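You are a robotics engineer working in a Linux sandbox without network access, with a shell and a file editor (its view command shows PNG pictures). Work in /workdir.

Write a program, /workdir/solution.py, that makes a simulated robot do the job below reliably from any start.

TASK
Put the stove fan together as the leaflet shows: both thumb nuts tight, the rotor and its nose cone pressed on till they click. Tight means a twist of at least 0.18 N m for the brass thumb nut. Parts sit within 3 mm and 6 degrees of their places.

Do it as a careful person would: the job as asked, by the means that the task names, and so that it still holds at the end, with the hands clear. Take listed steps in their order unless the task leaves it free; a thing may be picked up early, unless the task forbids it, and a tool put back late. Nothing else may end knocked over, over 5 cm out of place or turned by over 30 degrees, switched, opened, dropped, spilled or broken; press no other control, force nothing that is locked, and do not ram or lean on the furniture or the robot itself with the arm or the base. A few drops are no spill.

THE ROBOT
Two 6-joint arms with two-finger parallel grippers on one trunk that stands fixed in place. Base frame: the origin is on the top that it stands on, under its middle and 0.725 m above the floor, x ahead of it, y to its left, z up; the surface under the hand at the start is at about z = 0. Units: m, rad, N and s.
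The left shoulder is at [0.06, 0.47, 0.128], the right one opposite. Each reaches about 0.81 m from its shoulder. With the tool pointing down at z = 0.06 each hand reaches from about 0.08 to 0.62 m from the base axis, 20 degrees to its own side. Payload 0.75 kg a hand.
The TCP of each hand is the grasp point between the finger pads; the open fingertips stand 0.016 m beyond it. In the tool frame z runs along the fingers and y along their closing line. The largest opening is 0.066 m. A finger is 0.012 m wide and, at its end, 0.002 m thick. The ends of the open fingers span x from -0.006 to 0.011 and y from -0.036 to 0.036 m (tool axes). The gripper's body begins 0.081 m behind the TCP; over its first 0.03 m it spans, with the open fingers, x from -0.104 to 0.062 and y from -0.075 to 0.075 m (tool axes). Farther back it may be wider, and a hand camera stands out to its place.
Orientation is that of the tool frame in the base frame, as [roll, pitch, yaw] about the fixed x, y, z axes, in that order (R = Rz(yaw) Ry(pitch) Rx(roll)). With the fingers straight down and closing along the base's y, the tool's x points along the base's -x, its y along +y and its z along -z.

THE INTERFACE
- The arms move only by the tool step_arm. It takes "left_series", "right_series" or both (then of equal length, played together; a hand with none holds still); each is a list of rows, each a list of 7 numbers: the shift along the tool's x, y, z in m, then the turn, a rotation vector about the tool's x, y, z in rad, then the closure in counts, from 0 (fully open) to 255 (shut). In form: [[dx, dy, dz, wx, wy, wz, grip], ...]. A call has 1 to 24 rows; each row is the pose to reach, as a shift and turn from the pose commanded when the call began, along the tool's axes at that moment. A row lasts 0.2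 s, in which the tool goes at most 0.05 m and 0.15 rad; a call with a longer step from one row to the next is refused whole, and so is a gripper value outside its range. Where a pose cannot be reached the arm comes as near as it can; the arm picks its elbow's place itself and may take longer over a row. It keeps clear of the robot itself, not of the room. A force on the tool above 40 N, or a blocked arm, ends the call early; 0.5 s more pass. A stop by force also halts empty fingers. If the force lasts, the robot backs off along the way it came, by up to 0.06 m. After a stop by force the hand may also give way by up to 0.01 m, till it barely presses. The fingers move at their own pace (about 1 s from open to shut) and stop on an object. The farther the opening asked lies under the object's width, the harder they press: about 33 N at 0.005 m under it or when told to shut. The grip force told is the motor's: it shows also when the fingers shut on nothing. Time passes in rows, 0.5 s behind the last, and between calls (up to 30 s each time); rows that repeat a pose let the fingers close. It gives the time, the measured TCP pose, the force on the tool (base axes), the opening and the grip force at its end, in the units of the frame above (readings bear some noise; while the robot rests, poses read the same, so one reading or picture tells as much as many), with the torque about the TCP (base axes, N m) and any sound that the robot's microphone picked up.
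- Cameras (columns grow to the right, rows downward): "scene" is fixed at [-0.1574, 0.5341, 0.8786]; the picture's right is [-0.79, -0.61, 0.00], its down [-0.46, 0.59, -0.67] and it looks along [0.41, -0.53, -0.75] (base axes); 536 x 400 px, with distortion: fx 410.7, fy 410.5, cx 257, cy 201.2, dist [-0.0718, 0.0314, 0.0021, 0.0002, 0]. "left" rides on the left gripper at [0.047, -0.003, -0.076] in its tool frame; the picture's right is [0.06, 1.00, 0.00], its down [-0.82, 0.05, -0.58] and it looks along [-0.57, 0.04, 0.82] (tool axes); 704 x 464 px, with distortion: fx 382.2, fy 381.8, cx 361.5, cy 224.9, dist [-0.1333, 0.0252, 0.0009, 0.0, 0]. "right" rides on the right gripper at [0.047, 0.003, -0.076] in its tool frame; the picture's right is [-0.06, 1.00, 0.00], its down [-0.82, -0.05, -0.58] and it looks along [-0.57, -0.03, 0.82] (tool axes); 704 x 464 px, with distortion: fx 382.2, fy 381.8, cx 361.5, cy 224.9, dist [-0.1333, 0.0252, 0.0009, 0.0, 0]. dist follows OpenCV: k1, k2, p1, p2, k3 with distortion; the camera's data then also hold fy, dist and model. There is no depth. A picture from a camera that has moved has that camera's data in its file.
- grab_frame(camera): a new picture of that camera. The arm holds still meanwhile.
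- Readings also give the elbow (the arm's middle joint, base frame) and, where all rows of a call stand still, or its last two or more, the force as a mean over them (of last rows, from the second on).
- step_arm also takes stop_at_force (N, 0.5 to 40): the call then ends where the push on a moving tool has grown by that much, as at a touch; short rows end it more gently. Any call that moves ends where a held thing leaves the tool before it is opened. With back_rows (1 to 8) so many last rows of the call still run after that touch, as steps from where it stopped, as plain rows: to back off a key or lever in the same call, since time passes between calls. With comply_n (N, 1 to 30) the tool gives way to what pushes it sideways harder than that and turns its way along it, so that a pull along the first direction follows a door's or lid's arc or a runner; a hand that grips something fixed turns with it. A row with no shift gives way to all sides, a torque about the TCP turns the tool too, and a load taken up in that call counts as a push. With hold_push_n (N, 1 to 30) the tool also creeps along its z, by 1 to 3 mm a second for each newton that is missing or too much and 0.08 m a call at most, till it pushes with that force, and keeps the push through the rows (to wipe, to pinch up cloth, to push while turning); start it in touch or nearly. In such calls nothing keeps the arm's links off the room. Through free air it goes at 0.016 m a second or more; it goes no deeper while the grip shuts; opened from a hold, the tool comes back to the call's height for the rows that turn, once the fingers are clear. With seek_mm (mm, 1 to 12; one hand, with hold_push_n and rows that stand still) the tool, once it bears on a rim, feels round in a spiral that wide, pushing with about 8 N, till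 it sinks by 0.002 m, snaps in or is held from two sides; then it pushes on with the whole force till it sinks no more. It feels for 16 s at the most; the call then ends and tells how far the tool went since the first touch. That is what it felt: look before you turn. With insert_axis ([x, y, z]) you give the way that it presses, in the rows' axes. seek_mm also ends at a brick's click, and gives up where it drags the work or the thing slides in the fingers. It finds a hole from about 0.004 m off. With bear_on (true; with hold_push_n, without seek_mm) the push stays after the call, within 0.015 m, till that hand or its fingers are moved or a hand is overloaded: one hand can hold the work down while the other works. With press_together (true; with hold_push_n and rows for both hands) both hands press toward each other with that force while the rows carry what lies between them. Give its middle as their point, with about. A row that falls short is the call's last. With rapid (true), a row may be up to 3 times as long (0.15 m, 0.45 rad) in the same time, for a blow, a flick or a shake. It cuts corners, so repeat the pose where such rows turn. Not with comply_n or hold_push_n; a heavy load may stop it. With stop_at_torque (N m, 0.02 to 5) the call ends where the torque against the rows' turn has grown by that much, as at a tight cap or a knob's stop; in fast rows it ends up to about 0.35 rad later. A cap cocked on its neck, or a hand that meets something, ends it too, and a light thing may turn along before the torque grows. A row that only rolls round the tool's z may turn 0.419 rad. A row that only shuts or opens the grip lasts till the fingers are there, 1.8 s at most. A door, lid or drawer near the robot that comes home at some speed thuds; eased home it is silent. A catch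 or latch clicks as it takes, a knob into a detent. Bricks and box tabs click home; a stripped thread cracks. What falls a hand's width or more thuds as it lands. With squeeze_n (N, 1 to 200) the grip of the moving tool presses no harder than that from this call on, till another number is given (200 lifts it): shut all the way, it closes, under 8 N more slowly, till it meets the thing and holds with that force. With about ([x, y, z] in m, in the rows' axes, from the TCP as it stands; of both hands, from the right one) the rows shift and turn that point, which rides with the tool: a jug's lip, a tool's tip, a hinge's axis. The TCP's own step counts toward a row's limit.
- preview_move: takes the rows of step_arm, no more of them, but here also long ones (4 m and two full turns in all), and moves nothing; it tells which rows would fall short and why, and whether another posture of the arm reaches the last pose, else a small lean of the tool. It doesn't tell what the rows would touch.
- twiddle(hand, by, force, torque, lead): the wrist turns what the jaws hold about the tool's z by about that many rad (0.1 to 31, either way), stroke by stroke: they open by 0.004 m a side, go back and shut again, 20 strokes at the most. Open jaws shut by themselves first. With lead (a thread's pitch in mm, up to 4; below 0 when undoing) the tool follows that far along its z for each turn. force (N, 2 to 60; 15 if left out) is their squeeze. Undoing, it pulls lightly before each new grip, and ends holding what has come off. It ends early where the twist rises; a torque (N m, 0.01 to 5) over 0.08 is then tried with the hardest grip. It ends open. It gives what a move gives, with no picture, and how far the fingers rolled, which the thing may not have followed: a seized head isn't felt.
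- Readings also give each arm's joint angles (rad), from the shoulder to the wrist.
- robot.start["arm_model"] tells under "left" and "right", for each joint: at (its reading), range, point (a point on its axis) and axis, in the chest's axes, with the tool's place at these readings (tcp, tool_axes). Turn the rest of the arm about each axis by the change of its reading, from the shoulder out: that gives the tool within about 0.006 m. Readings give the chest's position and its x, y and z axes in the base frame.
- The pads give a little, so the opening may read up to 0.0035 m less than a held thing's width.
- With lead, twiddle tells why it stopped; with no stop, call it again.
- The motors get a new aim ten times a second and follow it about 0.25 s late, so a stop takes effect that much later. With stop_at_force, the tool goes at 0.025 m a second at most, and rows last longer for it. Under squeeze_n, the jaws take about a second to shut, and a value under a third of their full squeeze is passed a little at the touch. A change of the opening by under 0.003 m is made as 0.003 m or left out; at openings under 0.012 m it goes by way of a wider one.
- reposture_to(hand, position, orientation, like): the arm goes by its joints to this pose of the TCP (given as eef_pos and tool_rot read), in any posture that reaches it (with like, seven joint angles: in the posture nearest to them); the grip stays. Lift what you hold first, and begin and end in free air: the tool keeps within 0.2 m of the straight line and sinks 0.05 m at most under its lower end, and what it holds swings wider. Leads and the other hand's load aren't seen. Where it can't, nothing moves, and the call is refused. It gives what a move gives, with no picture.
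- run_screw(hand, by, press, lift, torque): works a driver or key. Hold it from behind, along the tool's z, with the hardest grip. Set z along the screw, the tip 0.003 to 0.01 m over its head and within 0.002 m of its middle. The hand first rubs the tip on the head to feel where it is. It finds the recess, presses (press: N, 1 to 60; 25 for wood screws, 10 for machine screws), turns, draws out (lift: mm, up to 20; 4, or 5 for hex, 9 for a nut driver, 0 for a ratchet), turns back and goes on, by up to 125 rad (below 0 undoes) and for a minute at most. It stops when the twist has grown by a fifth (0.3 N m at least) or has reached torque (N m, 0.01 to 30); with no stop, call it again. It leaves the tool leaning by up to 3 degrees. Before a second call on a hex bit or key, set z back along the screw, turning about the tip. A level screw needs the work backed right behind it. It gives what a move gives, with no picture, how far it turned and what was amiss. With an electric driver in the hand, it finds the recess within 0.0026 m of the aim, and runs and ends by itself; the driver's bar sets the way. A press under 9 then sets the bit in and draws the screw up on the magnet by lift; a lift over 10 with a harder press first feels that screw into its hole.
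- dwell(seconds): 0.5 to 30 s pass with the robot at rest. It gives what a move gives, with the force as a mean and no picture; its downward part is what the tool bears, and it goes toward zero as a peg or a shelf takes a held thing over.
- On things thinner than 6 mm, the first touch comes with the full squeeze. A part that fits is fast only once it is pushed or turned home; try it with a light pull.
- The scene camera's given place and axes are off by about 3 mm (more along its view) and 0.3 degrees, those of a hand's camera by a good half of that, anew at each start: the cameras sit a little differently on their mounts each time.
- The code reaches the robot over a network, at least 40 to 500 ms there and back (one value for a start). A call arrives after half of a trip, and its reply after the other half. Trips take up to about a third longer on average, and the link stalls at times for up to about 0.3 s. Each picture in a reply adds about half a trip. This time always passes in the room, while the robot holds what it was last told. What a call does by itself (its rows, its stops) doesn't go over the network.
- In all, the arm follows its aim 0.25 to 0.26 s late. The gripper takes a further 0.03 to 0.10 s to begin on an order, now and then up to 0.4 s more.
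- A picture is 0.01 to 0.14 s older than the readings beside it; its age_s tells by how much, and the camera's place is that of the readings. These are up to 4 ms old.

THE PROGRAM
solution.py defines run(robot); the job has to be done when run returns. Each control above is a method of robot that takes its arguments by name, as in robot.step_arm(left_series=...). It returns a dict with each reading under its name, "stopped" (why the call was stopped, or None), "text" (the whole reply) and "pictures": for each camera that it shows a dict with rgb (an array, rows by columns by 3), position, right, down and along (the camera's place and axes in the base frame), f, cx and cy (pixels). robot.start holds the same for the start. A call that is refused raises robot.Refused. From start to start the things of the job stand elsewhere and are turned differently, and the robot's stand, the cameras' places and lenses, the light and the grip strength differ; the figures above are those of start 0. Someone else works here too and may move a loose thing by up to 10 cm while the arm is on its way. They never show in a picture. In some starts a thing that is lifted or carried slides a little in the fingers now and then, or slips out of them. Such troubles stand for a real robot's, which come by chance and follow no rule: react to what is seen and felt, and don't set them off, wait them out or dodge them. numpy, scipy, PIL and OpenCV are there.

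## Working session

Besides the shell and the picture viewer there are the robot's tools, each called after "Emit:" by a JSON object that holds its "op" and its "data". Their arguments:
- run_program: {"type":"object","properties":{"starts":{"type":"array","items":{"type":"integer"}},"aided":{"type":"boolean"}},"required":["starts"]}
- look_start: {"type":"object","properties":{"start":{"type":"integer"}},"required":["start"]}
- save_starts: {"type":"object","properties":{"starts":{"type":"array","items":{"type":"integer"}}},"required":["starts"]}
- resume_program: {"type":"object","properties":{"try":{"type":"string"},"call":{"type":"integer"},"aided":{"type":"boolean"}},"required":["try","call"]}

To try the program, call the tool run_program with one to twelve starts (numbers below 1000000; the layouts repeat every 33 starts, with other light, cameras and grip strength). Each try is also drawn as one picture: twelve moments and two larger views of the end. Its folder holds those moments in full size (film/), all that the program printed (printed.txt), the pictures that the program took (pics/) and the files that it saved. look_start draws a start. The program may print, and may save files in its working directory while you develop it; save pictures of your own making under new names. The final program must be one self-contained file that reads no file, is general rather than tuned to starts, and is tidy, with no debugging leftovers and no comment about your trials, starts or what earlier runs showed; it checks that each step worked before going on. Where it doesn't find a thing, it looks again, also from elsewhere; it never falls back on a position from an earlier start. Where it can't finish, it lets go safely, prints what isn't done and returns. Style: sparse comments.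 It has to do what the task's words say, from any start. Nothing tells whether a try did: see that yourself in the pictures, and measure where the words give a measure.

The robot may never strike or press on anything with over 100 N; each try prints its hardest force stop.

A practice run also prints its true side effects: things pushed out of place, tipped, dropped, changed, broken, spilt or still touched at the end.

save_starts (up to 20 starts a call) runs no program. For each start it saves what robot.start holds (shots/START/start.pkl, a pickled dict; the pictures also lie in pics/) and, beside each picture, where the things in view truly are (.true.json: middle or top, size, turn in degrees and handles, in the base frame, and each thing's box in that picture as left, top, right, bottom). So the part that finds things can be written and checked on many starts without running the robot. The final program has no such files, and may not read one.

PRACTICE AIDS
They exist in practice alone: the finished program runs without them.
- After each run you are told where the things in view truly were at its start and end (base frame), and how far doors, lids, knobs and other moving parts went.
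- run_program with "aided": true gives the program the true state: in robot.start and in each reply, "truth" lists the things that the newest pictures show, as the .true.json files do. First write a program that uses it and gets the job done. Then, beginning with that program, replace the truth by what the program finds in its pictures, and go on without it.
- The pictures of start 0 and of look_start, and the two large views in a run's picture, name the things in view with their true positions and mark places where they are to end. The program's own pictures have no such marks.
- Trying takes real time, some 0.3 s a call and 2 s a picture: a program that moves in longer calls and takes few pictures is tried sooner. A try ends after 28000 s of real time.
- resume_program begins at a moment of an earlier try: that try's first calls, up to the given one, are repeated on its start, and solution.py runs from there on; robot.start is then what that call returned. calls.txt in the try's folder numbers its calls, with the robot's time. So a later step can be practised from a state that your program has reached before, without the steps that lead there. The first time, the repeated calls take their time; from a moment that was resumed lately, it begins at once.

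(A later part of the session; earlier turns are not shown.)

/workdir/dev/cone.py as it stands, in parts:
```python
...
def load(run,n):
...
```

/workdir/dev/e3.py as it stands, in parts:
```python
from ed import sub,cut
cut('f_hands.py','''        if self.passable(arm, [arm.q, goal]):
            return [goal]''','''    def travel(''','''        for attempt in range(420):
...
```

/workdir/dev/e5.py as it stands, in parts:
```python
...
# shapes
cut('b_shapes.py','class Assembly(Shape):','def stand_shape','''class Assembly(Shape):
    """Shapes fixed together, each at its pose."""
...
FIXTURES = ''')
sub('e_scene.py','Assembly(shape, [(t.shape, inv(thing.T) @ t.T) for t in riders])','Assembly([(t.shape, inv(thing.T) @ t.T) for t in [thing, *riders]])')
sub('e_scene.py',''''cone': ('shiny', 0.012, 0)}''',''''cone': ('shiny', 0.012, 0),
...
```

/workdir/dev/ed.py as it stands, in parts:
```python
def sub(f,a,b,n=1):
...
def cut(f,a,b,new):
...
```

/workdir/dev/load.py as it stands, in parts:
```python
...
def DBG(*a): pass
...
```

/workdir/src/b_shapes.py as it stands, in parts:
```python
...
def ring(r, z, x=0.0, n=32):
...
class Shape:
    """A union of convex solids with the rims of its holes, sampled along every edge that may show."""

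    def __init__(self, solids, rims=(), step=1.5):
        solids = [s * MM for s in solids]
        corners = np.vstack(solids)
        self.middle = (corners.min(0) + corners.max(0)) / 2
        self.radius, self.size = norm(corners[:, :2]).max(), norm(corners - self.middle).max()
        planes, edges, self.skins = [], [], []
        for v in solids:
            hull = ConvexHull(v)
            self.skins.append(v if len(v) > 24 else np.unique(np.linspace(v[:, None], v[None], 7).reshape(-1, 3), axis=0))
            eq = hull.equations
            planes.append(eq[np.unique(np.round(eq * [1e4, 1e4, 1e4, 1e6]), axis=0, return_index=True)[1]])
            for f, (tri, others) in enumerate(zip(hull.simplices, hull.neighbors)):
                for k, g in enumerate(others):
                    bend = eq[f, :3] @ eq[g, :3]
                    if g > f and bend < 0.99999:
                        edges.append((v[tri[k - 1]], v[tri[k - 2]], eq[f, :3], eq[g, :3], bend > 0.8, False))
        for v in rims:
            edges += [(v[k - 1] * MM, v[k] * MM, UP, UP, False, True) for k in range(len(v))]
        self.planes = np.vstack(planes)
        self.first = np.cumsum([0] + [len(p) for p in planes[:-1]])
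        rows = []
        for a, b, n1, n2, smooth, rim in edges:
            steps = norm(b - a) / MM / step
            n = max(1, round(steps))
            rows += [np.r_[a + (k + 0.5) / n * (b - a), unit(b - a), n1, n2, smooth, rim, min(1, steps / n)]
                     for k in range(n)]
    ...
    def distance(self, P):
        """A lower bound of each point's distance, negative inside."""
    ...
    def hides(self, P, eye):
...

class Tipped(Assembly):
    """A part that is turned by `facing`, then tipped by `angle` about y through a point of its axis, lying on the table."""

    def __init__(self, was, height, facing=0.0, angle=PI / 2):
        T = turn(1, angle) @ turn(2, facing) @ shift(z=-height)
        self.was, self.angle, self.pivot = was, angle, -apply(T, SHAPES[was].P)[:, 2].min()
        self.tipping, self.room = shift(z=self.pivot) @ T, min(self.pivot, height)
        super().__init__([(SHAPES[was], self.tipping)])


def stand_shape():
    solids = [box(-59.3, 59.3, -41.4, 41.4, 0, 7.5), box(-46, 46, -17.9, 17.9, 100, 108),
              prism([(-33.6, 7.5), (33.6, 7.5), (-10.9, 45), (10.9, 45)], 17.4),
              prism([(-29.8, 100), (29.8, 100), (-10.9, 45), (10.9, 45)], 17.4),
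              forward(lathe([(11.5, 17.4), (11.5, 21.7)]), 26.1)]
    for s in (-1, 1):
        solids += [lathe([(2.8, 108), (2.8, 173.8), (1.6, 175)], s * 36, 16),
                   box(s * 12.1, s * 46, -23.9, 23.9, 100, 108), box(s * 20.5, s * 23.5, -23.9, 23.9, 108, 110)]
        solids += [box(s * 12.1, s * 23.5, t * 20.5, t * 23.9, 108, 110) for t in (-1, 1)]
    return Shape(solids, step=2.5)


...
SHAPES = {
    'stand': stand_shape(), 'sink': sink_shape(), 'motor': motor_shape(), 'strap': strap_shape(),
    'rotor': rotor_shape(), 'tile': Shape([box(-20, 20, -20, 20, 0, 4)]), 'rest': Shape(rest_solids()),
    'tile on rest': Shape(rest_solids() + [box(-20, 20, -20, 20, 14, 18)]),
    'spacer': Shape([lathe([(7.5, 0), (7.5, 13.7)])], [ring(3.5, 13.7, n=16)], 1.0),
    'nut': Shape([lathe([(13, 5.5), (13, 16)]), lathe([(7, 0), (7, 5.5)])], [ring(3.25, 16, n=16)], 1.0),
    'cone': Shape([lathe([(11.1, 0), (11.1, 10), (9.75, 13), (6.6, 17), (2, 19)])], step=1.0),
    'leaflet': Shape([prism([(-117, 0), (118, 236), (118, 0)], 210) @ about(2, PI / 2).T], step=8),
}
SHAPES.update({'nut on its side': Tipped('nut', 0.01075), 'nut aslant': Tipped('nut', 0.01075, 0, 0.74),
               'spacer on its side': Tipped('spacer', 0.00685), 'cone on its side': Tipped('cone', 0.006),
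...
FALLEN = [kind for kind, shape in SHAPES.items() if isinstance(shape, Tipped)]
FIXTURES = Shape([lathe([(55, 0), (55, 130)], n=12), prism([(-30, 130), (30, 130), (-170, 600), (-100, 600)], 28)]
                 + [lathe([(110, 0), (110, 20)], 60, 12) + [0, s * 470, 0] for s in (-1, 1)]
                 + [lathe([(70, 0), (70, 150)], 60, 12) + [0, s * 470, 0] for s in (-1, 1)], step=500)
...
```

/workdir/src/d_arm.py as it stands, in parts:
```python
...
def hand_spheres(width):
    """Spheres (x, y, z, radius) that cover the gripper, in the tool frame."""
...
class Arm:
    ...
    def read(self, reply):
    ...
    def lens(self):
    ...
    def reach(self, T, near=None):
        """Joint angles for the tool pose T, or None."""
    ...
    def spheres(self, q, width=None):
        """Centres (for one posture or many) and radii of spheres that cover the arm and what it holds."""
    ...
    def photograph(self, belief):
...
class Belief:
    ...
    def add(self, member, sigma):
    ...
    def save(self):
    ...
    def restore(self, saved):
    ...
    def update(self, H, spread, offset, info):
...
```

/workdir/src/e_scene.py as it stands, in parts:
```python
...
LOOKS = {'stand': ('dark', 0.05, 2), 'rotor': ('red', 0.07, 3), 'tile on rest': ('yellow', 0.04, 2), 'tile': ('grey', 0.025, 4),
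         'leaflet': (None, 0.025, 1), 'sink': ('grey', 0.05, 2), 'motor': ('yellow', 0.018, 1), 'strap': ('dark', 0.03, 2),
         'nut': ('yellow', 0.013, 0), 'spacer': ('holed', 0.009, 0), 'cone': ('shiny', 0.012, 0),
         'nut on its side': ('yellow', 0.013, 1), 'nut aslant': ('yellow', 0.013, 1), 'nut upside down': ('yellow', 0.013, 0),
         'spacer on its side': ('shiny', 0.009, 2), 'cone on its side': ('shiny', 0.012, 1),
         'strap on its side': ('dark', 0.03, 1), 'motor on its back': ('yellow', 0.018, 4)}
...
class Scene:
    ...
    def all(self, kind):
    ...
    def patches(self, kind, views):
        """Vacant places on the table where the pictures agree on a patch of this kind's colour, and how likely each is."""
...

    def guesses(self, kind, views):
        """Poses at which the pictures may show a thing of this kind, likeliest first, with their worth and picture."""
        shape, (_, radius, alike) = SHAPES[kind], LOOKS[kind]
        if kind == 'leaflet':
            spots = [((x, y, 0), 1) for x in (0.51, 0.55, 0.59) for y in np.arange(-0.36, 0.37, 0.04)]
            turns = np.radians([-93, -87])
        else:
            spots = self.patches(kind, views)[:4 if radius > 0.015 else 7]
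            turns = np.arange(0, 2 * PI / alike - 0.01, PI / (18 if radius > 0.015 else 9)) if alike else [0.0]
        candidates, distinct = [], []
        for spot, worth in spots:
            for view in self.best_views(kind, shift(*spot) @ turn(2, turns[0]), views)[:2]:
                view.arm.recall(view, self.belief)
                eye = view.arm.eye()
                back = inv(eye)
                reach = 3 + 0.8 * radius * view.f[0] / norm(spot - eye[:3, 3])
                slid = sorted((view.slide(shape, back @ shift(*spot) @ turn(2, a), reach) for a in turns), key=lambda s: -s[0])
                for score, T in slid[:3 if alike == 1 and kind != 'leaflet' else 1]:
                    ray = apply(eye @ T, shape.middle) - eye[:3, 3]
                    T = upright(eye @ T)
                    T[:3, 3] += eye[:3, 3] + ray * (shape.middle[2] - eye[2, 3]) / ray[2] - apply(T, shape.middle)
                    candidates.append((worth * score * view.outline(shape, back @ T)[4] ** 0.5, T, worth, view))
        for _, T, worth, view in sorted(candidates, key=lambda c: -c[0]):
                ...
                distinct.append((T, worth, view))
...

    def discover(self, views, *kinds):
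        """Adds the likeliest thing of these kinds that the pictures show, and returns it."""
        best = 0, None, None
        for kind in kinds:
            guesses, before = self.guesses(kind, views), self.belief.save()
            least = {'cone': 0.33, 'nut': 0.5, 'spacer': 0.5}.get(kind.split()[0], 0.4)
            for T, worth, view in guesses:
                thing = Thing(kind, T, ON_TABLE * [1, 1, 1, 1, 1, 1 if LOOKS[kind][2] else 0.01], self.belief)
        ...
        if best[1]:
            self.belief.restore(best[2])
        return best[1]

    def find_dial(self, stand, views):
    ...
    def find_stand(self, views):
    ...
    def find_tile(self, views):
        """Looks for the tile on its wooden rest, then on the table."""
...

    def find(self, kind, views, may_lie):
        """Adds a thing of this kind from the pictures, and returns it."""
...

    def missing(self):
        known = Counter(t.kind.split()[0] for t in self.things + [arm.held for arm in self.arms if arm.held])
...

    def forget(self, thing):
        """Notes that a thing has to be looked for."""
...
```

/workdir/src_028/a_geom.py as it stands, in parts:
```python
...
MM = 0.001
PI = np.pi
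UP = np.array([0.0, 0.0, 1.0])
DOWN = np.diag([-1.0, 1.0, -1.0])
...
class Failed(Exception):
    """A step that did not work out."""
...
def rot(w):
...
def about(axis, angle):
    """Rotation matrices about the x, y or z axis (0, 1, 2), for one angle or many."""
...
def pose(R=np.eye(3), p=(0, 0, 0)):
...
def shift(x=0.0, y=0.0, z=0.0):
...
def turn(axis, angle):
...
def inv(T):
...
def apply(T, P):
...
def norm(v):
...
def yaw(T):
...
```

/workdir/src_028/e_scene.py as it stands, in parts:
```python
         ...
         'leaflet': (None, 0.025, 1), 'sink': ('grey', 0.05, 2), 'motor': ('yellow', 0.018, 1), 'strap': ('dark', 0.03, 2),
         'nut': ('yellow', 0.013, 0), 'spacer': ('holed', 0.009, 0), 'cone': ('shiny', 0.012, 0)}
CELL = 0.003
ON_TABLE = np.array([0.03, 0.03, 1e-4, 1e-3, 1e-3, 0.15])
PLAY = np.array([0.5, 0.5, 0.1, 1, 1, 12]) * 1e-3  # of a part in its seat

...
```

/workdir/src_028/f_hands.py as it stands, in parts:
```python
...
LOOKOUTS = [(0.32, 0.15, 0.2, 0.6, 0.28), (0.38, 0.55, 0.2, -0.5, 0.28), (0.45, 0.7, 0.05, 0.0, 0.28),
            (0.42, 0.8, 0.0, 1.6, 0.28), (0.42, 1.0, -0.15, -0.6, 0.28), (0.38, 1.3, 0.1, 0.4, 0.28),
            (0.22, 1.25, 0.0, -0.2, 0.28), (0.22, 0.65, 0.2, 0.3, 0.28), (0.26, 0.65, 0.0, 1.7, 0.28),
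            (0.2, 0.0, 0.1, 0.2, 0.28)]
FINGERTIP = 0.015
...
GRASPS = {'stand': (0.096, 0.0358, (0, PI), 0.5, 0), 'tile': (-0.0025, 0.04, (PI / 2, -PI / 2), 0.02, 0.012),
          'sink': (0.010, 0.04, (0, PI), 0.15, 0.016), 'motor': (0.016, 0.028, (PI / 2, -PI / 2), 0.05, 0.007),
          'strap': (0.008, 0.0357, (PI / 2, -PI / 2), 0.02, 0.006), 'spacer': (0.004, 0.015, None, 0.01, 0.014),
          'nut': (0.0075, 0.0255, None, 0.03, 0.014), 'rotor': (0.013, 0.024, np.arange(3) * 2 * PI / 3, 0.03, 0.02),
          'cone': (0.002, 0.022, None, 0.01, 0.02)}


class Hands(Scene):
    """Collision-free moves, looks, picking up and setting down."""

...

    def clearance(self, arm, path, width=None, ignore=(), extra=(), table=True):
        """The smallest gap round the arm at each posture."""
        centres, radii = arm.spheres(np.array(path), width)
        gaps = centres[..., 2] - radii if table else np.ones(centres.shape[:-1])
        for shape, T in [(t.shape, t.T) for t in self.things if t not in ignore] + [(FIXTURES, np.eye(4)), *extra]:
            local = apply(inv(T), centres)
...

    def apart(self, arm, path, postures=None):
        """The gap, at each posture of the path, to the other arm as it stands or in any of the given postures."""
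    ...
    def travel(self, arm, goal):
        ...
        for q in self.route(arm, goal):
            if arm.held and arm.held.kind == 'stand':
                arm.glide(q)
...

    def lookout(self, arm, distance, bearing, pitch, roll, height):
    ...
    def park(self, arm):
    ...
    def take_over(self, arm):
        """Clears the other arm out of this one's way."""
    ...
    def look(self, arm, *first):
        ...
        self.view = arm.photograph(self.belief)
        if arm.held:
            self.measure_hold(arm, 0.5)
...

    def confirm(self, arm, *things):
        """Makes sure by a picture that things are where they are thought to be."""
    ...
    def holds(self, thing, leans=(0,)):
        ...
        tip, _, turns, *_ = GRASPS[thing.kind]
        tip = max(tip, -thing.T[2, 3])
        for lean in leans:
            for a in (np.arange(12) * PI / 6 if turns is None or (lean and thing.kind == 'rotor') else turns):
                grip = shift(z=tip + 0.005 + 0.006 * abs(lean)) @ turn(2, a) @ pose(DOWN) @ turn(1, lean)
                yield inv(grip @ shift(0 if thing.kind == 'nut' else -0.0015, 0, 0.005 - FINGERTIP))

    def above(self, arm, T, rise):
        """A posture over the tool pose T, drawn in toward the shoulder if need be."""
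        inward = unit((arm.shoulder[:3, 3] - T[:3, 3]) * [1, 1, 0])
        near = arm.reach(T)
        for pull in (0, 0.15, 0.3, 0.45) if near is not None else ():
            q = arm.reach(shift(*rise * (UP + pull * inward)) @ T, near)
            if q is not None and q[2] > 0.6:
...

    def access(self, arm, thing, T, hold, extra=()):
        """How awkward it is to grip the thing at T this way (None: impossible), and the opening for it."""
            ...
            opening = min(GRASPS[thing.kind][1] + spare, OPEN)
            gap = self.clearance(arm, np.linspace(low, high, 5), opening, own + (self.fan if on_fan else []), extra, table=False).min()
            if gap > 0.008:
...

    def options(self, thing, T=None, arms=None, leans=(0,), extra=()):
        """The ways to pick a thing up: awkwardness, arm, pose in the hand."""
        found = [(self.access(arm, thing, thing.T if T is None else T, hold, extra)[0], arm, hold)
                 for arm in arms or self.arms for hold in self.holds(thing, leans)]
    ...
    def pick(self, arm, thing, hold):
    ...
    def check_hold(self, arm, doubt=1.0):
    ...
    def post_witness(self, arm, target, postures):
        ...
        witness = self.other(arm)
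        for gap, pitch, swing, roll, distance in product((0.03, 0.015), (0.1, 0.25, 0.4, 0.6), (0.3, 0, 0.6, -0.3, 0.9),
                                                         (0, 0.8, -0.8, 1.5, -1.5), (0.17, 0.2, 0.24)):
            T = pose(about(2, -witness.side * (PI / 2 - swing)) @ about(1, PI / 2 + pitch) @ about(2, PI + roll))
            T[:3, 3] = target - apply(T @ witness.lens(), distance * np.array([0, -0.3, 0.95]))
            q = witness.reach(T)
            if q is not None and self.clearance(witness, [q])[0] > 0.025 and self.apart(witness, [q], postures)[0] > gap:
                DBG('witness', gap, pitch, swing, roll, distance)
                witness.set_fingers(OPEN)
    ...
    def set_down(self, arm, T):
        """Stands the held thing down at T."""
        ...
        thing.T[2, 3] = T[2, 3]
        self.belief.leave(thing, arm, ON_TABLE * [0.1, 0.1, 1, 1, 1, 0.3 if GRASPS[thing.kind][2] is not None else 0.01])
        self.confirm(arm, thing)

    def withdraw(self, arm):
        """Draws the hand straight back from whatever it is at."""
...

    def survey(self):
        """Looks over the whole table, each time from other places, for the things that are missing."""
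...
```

```bash
cd /workdir/dev; cat > e6.py <<'E'
from ed import sub,cut
# shapes
sub('b_shapes.py','''sampled along every edge that may show."""

''','''sampled along every edge that may show."""

    axis = UP

''')
cut('b_shapes.py','class Tipped','def stand_shape','''class Tipped(Assembly):
    """A shape that is turned by R about its core, a point this high on its axis, and rests on the table."""

    def __init__(self, shape, R, core):
        T = pose(R) @ shift(z=-core)
        self.core, self.axis = -apply(T, shape.P)[:, 2].min(), R @ shape.axis
        self.tipping = shift(z=self.core) @ T
        super().__init__([(shape, self.tipping)])


''')
cut('b_shapes.py',"SHAPES.update({'nut on its side'",'FIXTURES =','''# How a fallen part may lie: its turn about its own axis, then its turn about y, and the height of its core.
FALLEN = {'nut aslant': (0, 0.74, 0.0108), 'nut on its side': (0, PI / 2, 0.0108), 'nut upside down': (0, PI, 0.0108),
          'cone on its side': (0, PI / 2, 0.007), 'cone aslant': (0, 2.05, 0.007), 'cone on its nose': (0, 2.6, 0.007),
          'cone upside down': (0, PI, 0.007), 'spacer on its side': (0, PI / 2, 0.0069),
          'strap on its side': (PI / 2, PI / 2, 0.0135), 'motor on its back': (-PI / 2, PI / 2, 0.014)}
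SHAPES.update({kind: Tipped(SHAPES[kind.split()[0]], about(1, tip) @ about(2, facing), core)
               for kind, (facing, tip, core) in FALLEN.items()})
''')
sub('b_shapes.py',"(6.6, 17), (2, 19)])], step=1.0)","(6.6, 17), (2, 19)])], [ring(3.7, 0, n=16)], 1.0)")
sub('b_shapes.py',"[ring(3.5, 13.7, n=16)]","[ring(3.5, z, n=16) for z in (0, 13.7)]")
sub('b_shapes.py',"[ring(3.25, 16, n=16)]","[ring(3.25, z, n=16) for z in (0, 16)]")
sub('b_shapes.py','''            edges += [(v[k - 1] * MM, v[k] * MM, UP, UP, False, True) for k in range(len(v))]''',
'''            face = UP if v[0, 2] else -UP
            edges += [(v[k - 1] * MM, v[k] * MM, face, face, False, True) for k in range(len(v))]''')
# scene
cut('e_scene.py',"         'nut on its side': ('yellow'",'CELL =','')
sub('e_scene.py',"'cone': ('shiny', 0.012, 0),\n","""'cone': ('shiny', 0.012, 0)}
LOOKS.update({kind: (*LOOKS[kind.split()[0]][:2], int(tip < PI)) for kind, (_, tip, _) in FALLEN.items()})
LOOKS['spacer on its side'] = 'shiny', 0.009, 2
""")
sub('e_scene.py',"def guesses(self, kind, views):","def guesses(self, kind, views, spot):")
sub('e_scene.py',"spots = self.patches(kind, views)[:4 if radius > 0.015 else 7]","spots = self.patches(kind, views)[:4 if radius > 0.015 else 7] if spot is None else [(spot, 1)]")
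sub('e_scene.py','''    def discover(self, views, *kinds):
        """Adds the likeliest thing of these kinds that the pictures show, and returns it."""
        best = 0, None, None
        for kind in kinds:
            guesses, before = self.guesses(kind, views), self.belief.save()
            least = {'cone': 0.33, 'nut': 0.5, 'spacer': 0.5}.get(kind.split()[0], 0.4)
''','''    def discover(self, views, name, may_lie=False, spot=None):
        """Adds the likeliest thing of this name that the pictures show, anywhere or near a spot, and returns it."""
        best, least = (0, None, None), {'cone': 0.33, 'nut': 0.5, 'spacer': 0.5}.get(name, 0.4)
        for kind in [name] + [way for way in FALLEN if may_lie and way.startswith(name)]:
            guesses, before = self.guesses(kind, views, spot), self.belief.save()
''')
sub('e_scene.py','''            self.belief.restore(best[2])
        return best[1]
''','''            self.belief.restore(best[2])
        return best[1]
''')
cut('e_scene.py','    def find(self','    def missing','''    def find(self, kind, views, may_lie=False, spot=None):
        """Adds a thing of this kind from the pictures, and returns it."""
        if kind in ('stand', 'tile'):
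            thing = self.find_stand(views) if kind == 'stand' else self.find_tile(views)
        else:
            thing = self.discover(views, kind, may_lie, spot)
        for arm in self.arms:
            arm.read(arm.reply)
        return thing

''')
# hands
sub('f_hands.py',"""          'cone': (0.002, 0.022, None, 0.01, 0.02)}
""","""          'cone': (0.002, 0.022, None, 0.01, 0.02)}
GRASPS.update({kind: (max(SHAPES[kind].core - 0.005, 0.002), width, (0, PI) if tip < PI else None, *rest)
               for kind, (_, tip, _) in FALLEN.items() for _, width, _, *rest in [GRASPS[kind.split()[0]]]})
ASLANT, STEEPEST = (0.25, -0.25, 0.45, -0.45), (0.65, -0.92)  # leans of the hand over the table
""")
sub('f_hands.py','''    def clearance(self, arm, path, width=None, ignore=(), extra=(), table=True):
        """The smallest gap round the arm at each posture."""
        centres, radii = arm.spheres(np.array(path), width)
        gaps = centres[..., 2] - radii if table else np.ones(centres.shape[:-1])
''','''    def clearance(self, arm, path, width=None, ignore=(), extra=()):
        """The smallest gap round the arm at each posture. Fingers that are given a width may reach down to the table."""
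        centres, radii = arm.spheres(np.array(path), width)
        gaps = np.where(bool(width) & (radii < 0.007), 1, centres[..., 2] - radii)
''')
sub('f_hands.py',", extra, table=False)",", extra)")
sub('f_hands.py',"if arm.held and arm.held.kind == 'stand':","if arm.held:")
cut('f_hands.py',"        tip = max(tip, -thing.T[2, 3])","    def above",'''        for lean in leans:
            pivot = tip + 0.005 + 0.006 * abs(lean) * (thing.kind in ('rotor', 'strap'))
            pivot = max(pivot, (0.009 if lean else 0.005) - thing.T[2, 3])
            for a in (np.arange(12) * PI / 6 if turns is None or (lean and thing.kind == 'rotor') else turns):
                grip = shift(z=pivot) @ turn(2, a) @ pose(DOWN) @ turn(1, lean)
                yield inv(grip @ shift(0 if thing.kind == 'nut' else -0.0015, 0, 0.005 - FINGERTIP))

''')
sub('f_hands.py','''"""A posture over the tool pose T, drawn in toward the shoulder if need be."""''','''"""A posture that stands back from the tool pose T, drawn in toward the shoulder if need be."""''')
sub('f_hands.py',"shift(*rise * (UP + pull * inward)) @ T","shift(*rise * (pull * inward - T[:3, 2])) @ T")
sub('f_hands.py','''        for gap, pitch, swing, roll, distance in product((0.03, 0.015), (0.1, 0.25, 0.4, 0.6), (0.3, 0, 0.6, -0.3, 0.9),
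                                                         (0, 0.8, -0.8, 1.5, -1.5), (0.17, 0.2, 0.24)):
''','''        for farther, gap, pitch, swing, roll, distance in product(
                (0, 0.06), (0.03, 0.015), (0.1, 0.25, 0.4, 0.6), (0.3, 0, 0.6, -0.3, 0.9), (0, 0.8, -0.8, 1.5, -1.5), (0.17, 0.2)):
''')
sub('f_hands.py',"distance * np.array([0, -0.3, 0.95]))","(distance + farther) * np.array([0, -0.3, 0.95]))")
sub('f_hands.py','''            if q is not None and self.clearance(witness, [q])[0] > 0.025 and self.apart(witness, [q], postures)[0] > gap:
                DBG('witness', gap, pitch, swing, roll, distance)''','''            if q is None or abs(q[5]) > 2.7:
                continue
            if self.clearance(witness, [q])[0] > 0.025 and self.apart(witness, [q], postures)[0] > gap:
                DBG('witness', gap, pitch, swing, roll, distance + farther)''')
sub('f_hands.py','''is not None else 0.01])
        self.confirm(arm, thing)
''','''is not None else 0.01])
        if thing.kind not in FALLEN:
            self.confirm(arm, thing)
''')
cut('f_hands.py','    def survey(self)',None,'''    def close_views(self, thing):
        """Pictures of a thing from near by and from up to three sides."""
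        middle, views, sights = apply(thing.T, thing.shape.middle), [], []
        for attempt in range(600):
            arm = views[0].arm if views else self.arms[attempt % 2]
            T = pose(rot(self.chance.normal(0, 0.2, 3)) @ about(2, self.chance.uniform(-PI, PI)) @ DOWN @ about(1, -0.2))
            T[:3, 3] = middle - apply(T @ arm.lens(), (0.12 + thing.shape.size + 0.0003 * attempt) * UP)
            q, eye = arm.reach(T), T @ arm.lens()
            if q is None or any(eye[:3, 2] @ sight > 0.75 for sight in sights) or self.clearance(arm, [q])[0] < 0.02:
                continue
            if not any(t.shape.hides(apply(inv(t.T), middle[None]), (inv(t.T) @ eye)[:3, 3])[0]
                       for t in self.things if t is not thing and middle[2] < 0.1):
                self.take_over(arm)
                self.travel(arm, q)
                views.append(arm.photograph(self.belief))
                sights.append(eye[:3, 2])
                if len(views) == 3:
                    break
        DBG('survey', views)
        return views

    def examine(self, thing):
        """Looks closely at how a part lies, and finds it anew."""
        views = self.close_views(thing)
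        self.forget(thing)
        found = self.find(thing.kind.split()[0], views, True, thing.T[:3, 3])
        DBG('examined', thing.kind, found and found.kind)

    def survey(self):
        """Looks over the whole table, each time from other places, for the things that are missing."""
        views, again = [], self.surveyed
        for arm in self.arms:
            self.park(arm)
        for arm in self.arms:
            for spot in LOOKOUTS if not arm.held else ():
                jitter = self.chance.uniform(-1, 1, 5) * [0.03, 0.12, 0.08, 0.4, 0.02] * again
                q = self.lookout(arm, *spot + jitter)
                if q is not None and self.clearance(arm, [q])[0] > 0.02:
                    self.travel(arm, q)
                    views.append(arm.photograph(self.belief))
        DBG('survey', views)
        self.surveyed = True
        for thing in [self.find(kind, views, again) for kind in self.missing()]:
            if again and thing and any(way.startswith(thing.kind) for way in FALLEN):
                self.examine(thing)

    def free_spots(self, thing):
        """Poses on the table with room for the thing, nearest first."""
        others = [(t.shape, inv(t.T)) for t in self.things if t is not thing] + [(FIXTURES, np.eye(4))]
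        spots = np.array(list(product(np.arange(0.1, 0.47, 0.03), np.arange(-0.42, 0.43, 0.03), np.arange(-5, 7) * PI / 6)))
        cost = norm(spots[:, :2] - thing.T[:2, 3]) + 0.05 * abs(spots[:, 2]) + self.chance.uniform(0, 0.03, len(spots))
        outline = thing.shape.P[::len(thing.shape.P) // 60]
        for x, y, angle in spots[np.argsort(cost)]:
            T = pose(about(2, angle + yaw(thing.T)), (x, y, 0))
            if all(shape.distance(apply(back @ T, outline)).min() > 0.035 for shape, back in others
                   if norm(apply(back, T[:3, 3]) - shape.middle) < shape.size + thing.shape.size + 0.1):
                yield T

    def find_spot(self, thing, ways, suits=None):
        """The nearest free place that suits, with some leeway, and one of the ways to grip that can set the thing down there."""
        refused, round_one = set(), GRASPS[thing.kind][2] is None
        for T in self.free_spots(thing) if ways else ():
            if tuple(T[:2, 3]) in refused:
                continue
            way = next((w for w in ways if self.access(w[1], thing, T, w[2])[0]), None)
            if way and (not suits or all(suits(shift(x, y) @ T @ turn(2, 1500 * x * y)) for x, y in product((-0.007, 0.007), repeat=2))):
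                return T, way
            if way and round_one:
                refused.add(tuple(T[:2, 3]))

    def move(self, thing, suits=None):
        """Carries a thing to the nearest free place that suits. Returns whether there is one."""
        for leans in (0,), ASLANT, STEEPEST:
            found = self.find_spot(thing, [way for arm in self.arms for way in self.options(thing, None, [arm], leans)[:3]], suits)
            if found:
                T, (_, arm, hold) = found
                DBG('move', thing.kind, arm.name, leans, thing.T[:2, 3], T[:2, 3])
                self.pick(arm, thing, hold)
                self.set_down(arm, T)
                return True

    def shift_aside(self, thing, suits):
        """Moves a thing till its place suits. If need be it is passed to the other arm, or a neighbour makes room."""
        for _ in range(4):
            if suits(thing.T):
                return
            idle = [arm for arm in self.arms if not self.options(thing, None, [arm], ASLANT + STEEPEST)]
            neighbours = [t for t in self.things if t.kind in GRASPS and t not in [thing, *self.fan]
                          and t.shape.distance(apply(inv(t.T) @ thing.T, thing.shape.P)).min() < 0.03]
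            if not (self.move(thing, suits) or any(map(self.move, neighbours))
                    or idle and self.move(thing, lambda T: self.options(thing, T, idle, ASLANT))):
                break
        raise Failed(f'no way to move the {thing.kind}')

    def stand_up(self, thing):
        """Takes a fallen part with the hand leaning one way, and sets it down leaning the other way."""
        tip = FALLEN[thing.kind][1]
        leans = np.multiply(STEEPEST, min(1, tip / np.ptp(STEEPEST)))

        def ways(T):
            found = []
            for first, last in leans, leans[::-1]:
                for cost, arm, hold in self.options(thing, T, leans=[first])[:4]:
                    shape = Tipped(thing.shape, (inv(hold) @ turn(1, last - first) @ hold)[:3, :3], thing.shape.core)
                    if shape.axis[2] > np.cos(tip - np.ptp(leans) + 0.1):
                        found.append((cost, arm, hold @ inv(shape.tipping), shape))
            return found

        found = self.find_spot(thing, ways(thing.T))
        if found:
            T, (_, arm, hold, shape) = found
            DBG('stand up', thing.kind, arm.name, thing.T[:2, 3], T[:2, 3])
            self.pick(arm, thing, hold @ shape.tipping)
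            thing.shape, arm.hold, arm.origin = shape, arm.hold @ inv(shape.tipping), T
            self.put_back(arm)
        else:
            self.shift_aside(thing, ways)
            self.examine(thing)

    def put_back(self, arm):
        thing = arm.held
        self.check_hold(arm)
        found = [arm.origin] if arm.origin[2, 3] < 0.02 else self.find_spot(thing, [(0, arm, arm.hold)])
        if not found:
            raise Failed(f'no place to set the {thing.kind} down')
        self.set_down(arm, found[0])
        if thing.kind in FALLEN:
            self.examine(thing)
''')
E
python3 e6.py && python3 - <<'E'
exec(open('/workdir/dev/load.py').read())
for lean in (0.65,-0.65,0.92,-0.92):
    T=shift(z=0.009)@pose(DOWN)@turn(1,lean)@shift(-0.0015,0,-0.01)
    s=hand_spheres(0.045); z=apply(T,s[:,:3])[:,2]-s[:,3]
    print(lean,z[s[:,3]>=0.007].min()*1e3,apply(T,np.array([[-.104,0,-.081],[.062,0,-.081]]))[:,2]*1e3)
print((DOWN@about(1,-0.2))@[-0.57,0,0.82])
E
```

```text
0.65 22.817578296175526 [ 17.6 118.1]
-0.65 22.212391890439484 [145.3  44.8]
0.92 -10.975057572325264 [-19.8 112.3]
-0.92 13.744068315495891 [148.1  16. ]
[ 0.7  0.  -0.7]
```

```bash
cd /workdir/runs; for r in 028_start*; do echo "## $r"; grep -e ' in tile' -e ' aimed' -e 'result' -e ' in motor' -e ' in s' -e ' in nut' $r/log.txt | awk '/aimed/{a=$0; sub(/.*aimed/,"",a); next} {print $0, a; a=""}' | sed 's/  */ /g' | cut -c1-110; done
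```

```text
## 028_start1
 181 in tile [-0.6 0.9 0.1 19.6 -4.3 -3.9] [ 0.3 0.1 6.6 0.2 13.9 -2.3]
 196 in tile [ -0.7 0.3 -1.1 -19.8 -3.2 0.9] [-0.1 0.2 5.1 -5.5 13.1 0.6]
 203 result tile [ -0.9 0.6 0.6 -1.8 -13.8 -2.5] 
 235 in sink [ -0.8 2.1 5.2 -1.1 -10.1 7.1] [-0.7 0.5 5.1 -5. -2.5 3.9]
 244 in sink [-0.1 2.5 -6.8 15.1 2.8 1.2] [ -0.4 0.9 7.3 -13.6 -2.8 -5.6]
 256 result sink [ 0.2 -1.2 1.3 0.9 -2. -1.2] 
 302 in motor [-0.3 -7.1 2.8 0.6 -0.8 0.1] [ -0.4 -0.1 8.7 -19.3 -4.6 1.3]
 315 in motor [ 0.7 -2.8 3.5 -44.2 1.9 -1.5] [ -0. 0.3 10.2 -17.2 -4.9 2.8]
 327 in motor [ 0.5 -1.8 -2.7 -18.1 2.7 1.6] [ -0.2 -0.5 12. -29. -5.1 -4. ]
 334 result motor [ 1. -0.4 0.2 2.1 -7.5 6.5] 
 369 in strap [-0.8 -0.1 -6.8 16.2 15.7 -1.7] [ 0. 0.9 8.3 -14.8 3.5 -1.2]
 379 result strap [ -0.2 0.3 0.6 -32.9 6.6 4.1] 
 419 in spacer [-1.2 -0.8 -3.8 -7.9 -6.4 9.2] [ 0.3 -1. 6. 10.2 10.3 -1.5]
 430 result spacer [-0. -0.8 0.2 0.9 2.6 0.7] 
 467 in spacer [ -0.2 -0. -4.9 -13.8 -5. -1.1] [ 0.7 -0.3 5.8 11.4 1.4 -2. ]
 478 result spacer [ 0.7 -0. 0. 5. 5.3 -0.4] 
 515 in nut [ 0.3 -0.6 -2. -1.4 -6.6 -11.7] [ 0.3 0.2 3.5 4.2 9. -1. ]
## 028_start10
 161 in tile [-0.9 0.3 0.2 0.7 10.1 -3.5] [-0.5 -0.3 7.7 -2.2 22.3 -4.1]
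 172 in tile [-1.3 0.2 0.5 -3.3 -2.1 -1.7] [-0. 0.1 9.2 -7.4 15.9 3.8]
 183 in tile [-1.4 0.4 0.3 -0.6 6. -0.6] [-0.8 -0.4 8.8 -6.2 21.7 -1.3]
 202 in tile [-1.4 -0. 0.3 -2.5 -0.3 1.6] [-0.5 -0.7 7. -8.1 14.7 0.6]
 212 in tile [-0.7 1.6 1. 3.7 3.3 2.4] [-0.1 0.7 7.3 -1.1 14.1 0.7]
 226 in tile [-0.7 0.3 0.4 0.8 -0.5 2.7] [ 0.2 -0.3 12.5 -6.7 21.6 1.3]
 240 in tile [ -1.7 -0.7 4.4 -10.1 12.4 2.7] [ -0.9 -1.2 8.6 -10.3 20.6 1.5]
 249 in tile [-2.7 0.9 4.4 -0.7 14.3 2. ] [-0.8 0.8 8.8 -2.5 19.1 0.6]
 266 in tile [ 0.4 -0.1 -1.5 -2.2 -3.2 -1.2] [ 0.7 -0.7 7.6 -8.1 13.9 -2.9]
 273 result tile [ -0. 0.1 0.5 -3.5 -10.3 0.2] 
 310 in sink [ -0.6 0.9 -4.6 -11.1 -0.3 -0.8] [-0.1 -0.3 3.6 9. -5.4 -0.4]
 320 result sink [-0.2 -0.3 0.9 -0.5 -7. 5.1] 
 369 in motor [ 0.2 0.6 3.1 -4.1 2.8 2.2] [ 0.1 0.5 13. -29.5 -2.7 1.8]
 392 in motor [-0.1 -0.7 -1.9 8.4 1.5 0.2] [ -0.5 1. 24.8 -47.5 -11.9 2.1]
 399 result motor [-0.3 -0.3 0.1 14.1 16. 4. ] 
 442 in strap [-0.1 0.4 -7.1 17.8 -3.8 -0.8] [ 0.3 1.1 8.5 -18.8 8.1 2.8]
 452 result strap [-0. 0.1 0.5 6.5 1.8 -7.9] 
 486 in spacer [ -0.4 -0.4 -8.7 -16.7 -14.5 -1. ] [ 0.6 -0.7 7.9 17.7 13.4 -0.4]
 497 result spacer [-0.3 0.1 0.1 5.9 20.2 0.2] 
 540 in spacer [ -0.1 0.6 -7.7 -16.1 -36.5 -5.8] [ 0.3 -0.5 4.4 12. -6. -1.2]
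 551 result spacer [ -0. 0.1 -0.1 -6.1 -18.5 -1. ] 
 588 in nut [-2.3 0.7 3. 7.7 5.6 -6.4] [ 0.1 -0.9 7.6 17. 4.8 -1.9]
 603 in nut [-0.9 -0. -1.5 -8. 1.1 0.5] [-0.6 -0.5 5.9 11.5 7.5 0.7]
 722 in nut [-0.4 0.7 -2.2 0.7 7.3 3.1] [ -0.2 -0.3 4.1 4.4 -12.5 1.2]
## 028_start11
 153 in tile [-0.7 -0.5 0.1 -1.5 3.1 0.5] [ 0.1 0.1 8.5 -2.5 18.1 1.6]
 166 in tile [-0.5 -0.2 -1.9 -0.7 -3.6 -1.1] [-0.5 0.1 7.7 -5.6 16.1 -0.6]
 173 result tile [-0.6 -0.1 -0.1 -6.1 -4.4 -3.7] 
 207 in sink [ 0.6 -0.2 -5.3 17.6 4.3 -1.7] [ 0.2 0.8 4.5 -8.9 -5. -3.8]
 217 result sink [-0.3 0.4 0.8 -0.9 -1.7 -2.6] 
 258 in motor [ 0.1 -0.9 2.9 -9.1 -2. -3.7] [ -0.2 1. 16.1 -33.2 -8.4 -2.9]
 270 in motor [ -0.3 -1. 3.6 -10.8 0.1 -0.9] [ -0.3 0.7 13.7 -21.7 -5.9 -2.1]
 284 in motor [ -0.2 -1. -1.9 -14. 4.5 -1.4] [ -0.1 -0.3 14.4 -32.2 -5.1 -1.2]
 291 result motor [ 0.6 0.5 -0.2 -0.4 -28.1 4.3] 
 326 in strap [ 0.2 -0.1 -5.3 -1.5 2.8 2.4] [ -0. 1. 6.5 -12.1 -0.8 -0.1]
 336 result strap [ -0. 0.1 0.1 -40.4 -8.2 -5.8] 
 380 in spacer [ 0.7 1.1 -5.8 -1.4 11.3 -8. ] [ -0. 0.2 5.4 4.8 -18.2 -0.9]
 390 result spacer [ 0.5 1.3 0.1 2. -9.7 0.4] 
 426 in spacer [ 0.4 0.3 -6.7 -12. 18.4 -7.2] [ -1.1 -0.5 6.8 -0.9 -14.6 1.5]
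 436 result spacer [ 0.5 0.7 -0.1 -20.4 -13.6 -0.1] 
 474 in nut [ -0.3 -0.1 -2.4 -3.3 0.1 -11.3] [ 0.2 -0.7 5.7 7. 12.2 1.4]
 714 in nut [ 0.8 -2.8 -3.5 2.7 -1.4 -0.6] [ -0.2 1.2 6. -16. -2.6 2.2]
## 028_start3
 165 in tile [-1.5 0.4 -0.1 0.2 4.3 1.4] [-0.4 0.1 8. -3.5 18.4 1.2]
 172 result tile [-1.8 0.5 0.8 -3.6 16.1 2.2] 
 213 in tile [ 0.4 0.9 0.7 0.3 6. -2.8] [ 0.1 0.3 6.8 -0.3 -17. -0.1]
 230 in tile [ 1. 1. 1.1 -7. 4.4 -7.5] [ -0.1 -0.2 6.4 -2.9 -14.5 -2.2]
 245 in tile [ 0.1 1.2 0.9 0.8 1.4 -0. ] [-0.8 0.3 5.4 -1. -8.6 1.6]
 258 in tile [ 1. 0.3 0.8 -2. 0.9 0.2] [ 0.2 -0.4 6.9 -3.9 -13.9 1.9]
 265 in tile [-0.2 0.8 1. -1.4 2.2 1.7] [ 0.2 0.9 7. -4.7 -12.9 -0.2]
 281 in tile [ 1.9 0.3 4.8 -2.5 -10.7 -3.4] [ 1.2 0.1 9.4 -3.1 -21.3 -1.5]
 294 in tile [-0.4 0.3 -0.7 -2.8 7.3 -1.2] [-0.8 -1.1 4.4 -7.7 -7.5 1.4]
 301 result tile [-0.3 0.5 0.3 -6.7 5.5 -5.7] 
 336 in sink [ 0.1 -1.2 -4.3 9.5 0.9 -2.5] [-0.2 0.5 2.4 -7.8 -2.9 1. ]
 346 result sink [-0.8 -0.1 1.1 1.1 -1.6 -2.2] 
 384 in motor [-0.6 0.4 3.1 11.2 6.4 -3.9] [ -0.4 0.5 15.5 -32.4 -7.3 -1.1]
 402 in motor [ 0.3 -0.7 -1.8 1.7 2.1 3.7] [ -0.9 1.1 29.7 -59.9 -16.2 -0.6]
 409 result motor [ 0.6 0.3 0. 6.2 -27. 17.1] 
 443 in strap [-1. 0.5 -8.4 37.3 5.2 -2.2] [ -0.7 1. 7. -14.5 -1.7 -2.8]
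 454 result strap [-0.6 0.3 -0.1 21.7 -4.6 -3.6] 
 489 in spacer [ 0.1 -0.2 -4.7 12.7 -3.7 -1.3] [ 0.1 0.6 5.3 -12. 3.1 0.3]
 501 result spacer [-0.2 0.3 0.3 -9.1 -1.7 -0.2] 
 536 in spacer [-1.2 -1.5 4.1 -0.7 -0.5 -9.7] [ 0.3 -1. 10.2 8.7 14. -6.6]
 548 in spacer [ -0.8 -0.1 -4.5 -12.9 -14.9 -1.7] [ 0.8 -0.8 4.8 2.2 4.6 -0. ]
 558 result spacer [ -0.1 -0.3 -2. -0.5 -13.6 -0.8] 
 592 in nut [ -0.5 -0.5 -2.1 -13.9 -2.5 -7.5] [-0.3 -0.5 3.8 7.9 5.4 -1.6]
 709 in nut [ 0.2 -0.4 -1.8 7.9 -13.6 4.4] [ 1. -0.4 5.7 1.2 11.5 3.8]
## 028_start7
 109 in tile [-0.1 0.5 -0.6 41.4 2. 2.7] [-0.2 0.3 7.8 -4. 15.8 0.9]
 116 result tile [ 0.1 0.6 0.9 42.9 -19.6 2.2] 
 150 in sink [ 0.1 -0.4 -7.2 -21.4 -1. -3.5] [-0.1 -0.6 2.9 4.2 5.2 -2.6]
 160 result sink [0.5 0.3 0.9 3.6 0.6 1.7] 
 209 in motor [-0.1 -0.5 -2.2 -2.4 0.4 4.9] [ -0.4 0.2 13.2 -30.5 -4.4 -1.1]
 216 result motor [ 0.3 -0. -0.1 7. 1.2 -16.6] 
 249 in strap [ 0.4 0.6 -9.2 24.4 8.7 4. ] [ 0.3 0.7 5.3 -15.6 -1.8 3.5]
 259 result strap [ -0. -0.2 0.2 -30.2 -5.8 1.6] 
 296 in spacer [ -0.8 0.5 -4.5 -10.8 -1.2 2.2] [-0.2 -0.5 6. 18. 1. 0.2]
 306 result spacer [-0.7 0.4 0.4 12.9 -2.9 -0.1] 
 398 in spacer [-0.2 -0.9 4. 0.2 3.4 -0.8] [ 0.8 -0.5 9.1 7.6 20.5 -1.2]
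 406 in spacer [ -0.5 0.8 -6.8 2.6 -19.2 0.2] [ 0.8 -0.2 9.2 8.3 22.1 -0.8]
 416 result spacer [-0.4 -0.5 0.1 6.4 5.9 -0.7] 
 452 in nut [-0. -0.2 -2.3 -0.1 -8.1 -0.1] [ 0.3 -0.5 7.6 7.7 16.4 0.7]
## 028_start8
 167 in tile [0.1 0.3 0.2 4.9 2. 3.1] [-0.1 -0.2 5.8 0.1 15.7 -0.5]
 182 in tile [-0.2 -0.1 -1.3 0.2 -9.6 2.1] [-0.1 -0.2 9.6 -2.1 13.2 2. ]
 189 result tile [-0.6 0.1 0.4 -3.9 -4.4 1. ] 
 220 in sink [ -0. 0.2 -6.5 -20.3 -3.8 -3.2] [ 0.1 -0.1 3.3 8. 2.4 0. ]
 231 result sink [ 0.3 -0.5 1.1 0.6 -1.7 -0. ] 
 267 in motor [ 0.6 1.5 3.8 -3.1 -5.3 -2.2] [ -0.2 0.5 13.4 -27.5 -2.9 1.1]
 279 in motor [-0. -0.9 -1.8 1.2 -5.7 2.9] [ -0.2 0.5 11.7 -19.4 -8.2 -0.1]
 286 result motor [-0.6 -0.3 0.1 4. 30.7 -5.8] 
 321 in strap [ 0.4 -0. -9.2 25.1 7.4 1.1] [ 0. 1. 7.7 -15. -1.3 1.4]
 331 result strap [ 0.2 0.1 0.7 -36.9 -3.1 10.8] 
 372 in spacer [-4.2 3.8 3.3 -1.9 2.2 7.4] [ 0.4 0.5 3.7 -2.4 6.7 2.3]
 385 in spacer [ -0.3 -0.2 -4.6 18.4 -11.9 -10.8] [ 0.7 0.9 6.1 0.9 9.3 -3.6]
 396 result spacer [ -0.4 -0.1 0.4 -12.2 22.3 0.1] 
 437 in spacer [ 4.2 -6.9 -11.1 40.8 3. 10.4] [-0.1 0. 4.8 -6. 11.3 -0.5]
 447 result spacer [ -1.4 2.1 -3.6 -5.3 -22.2 -1. ] 
```

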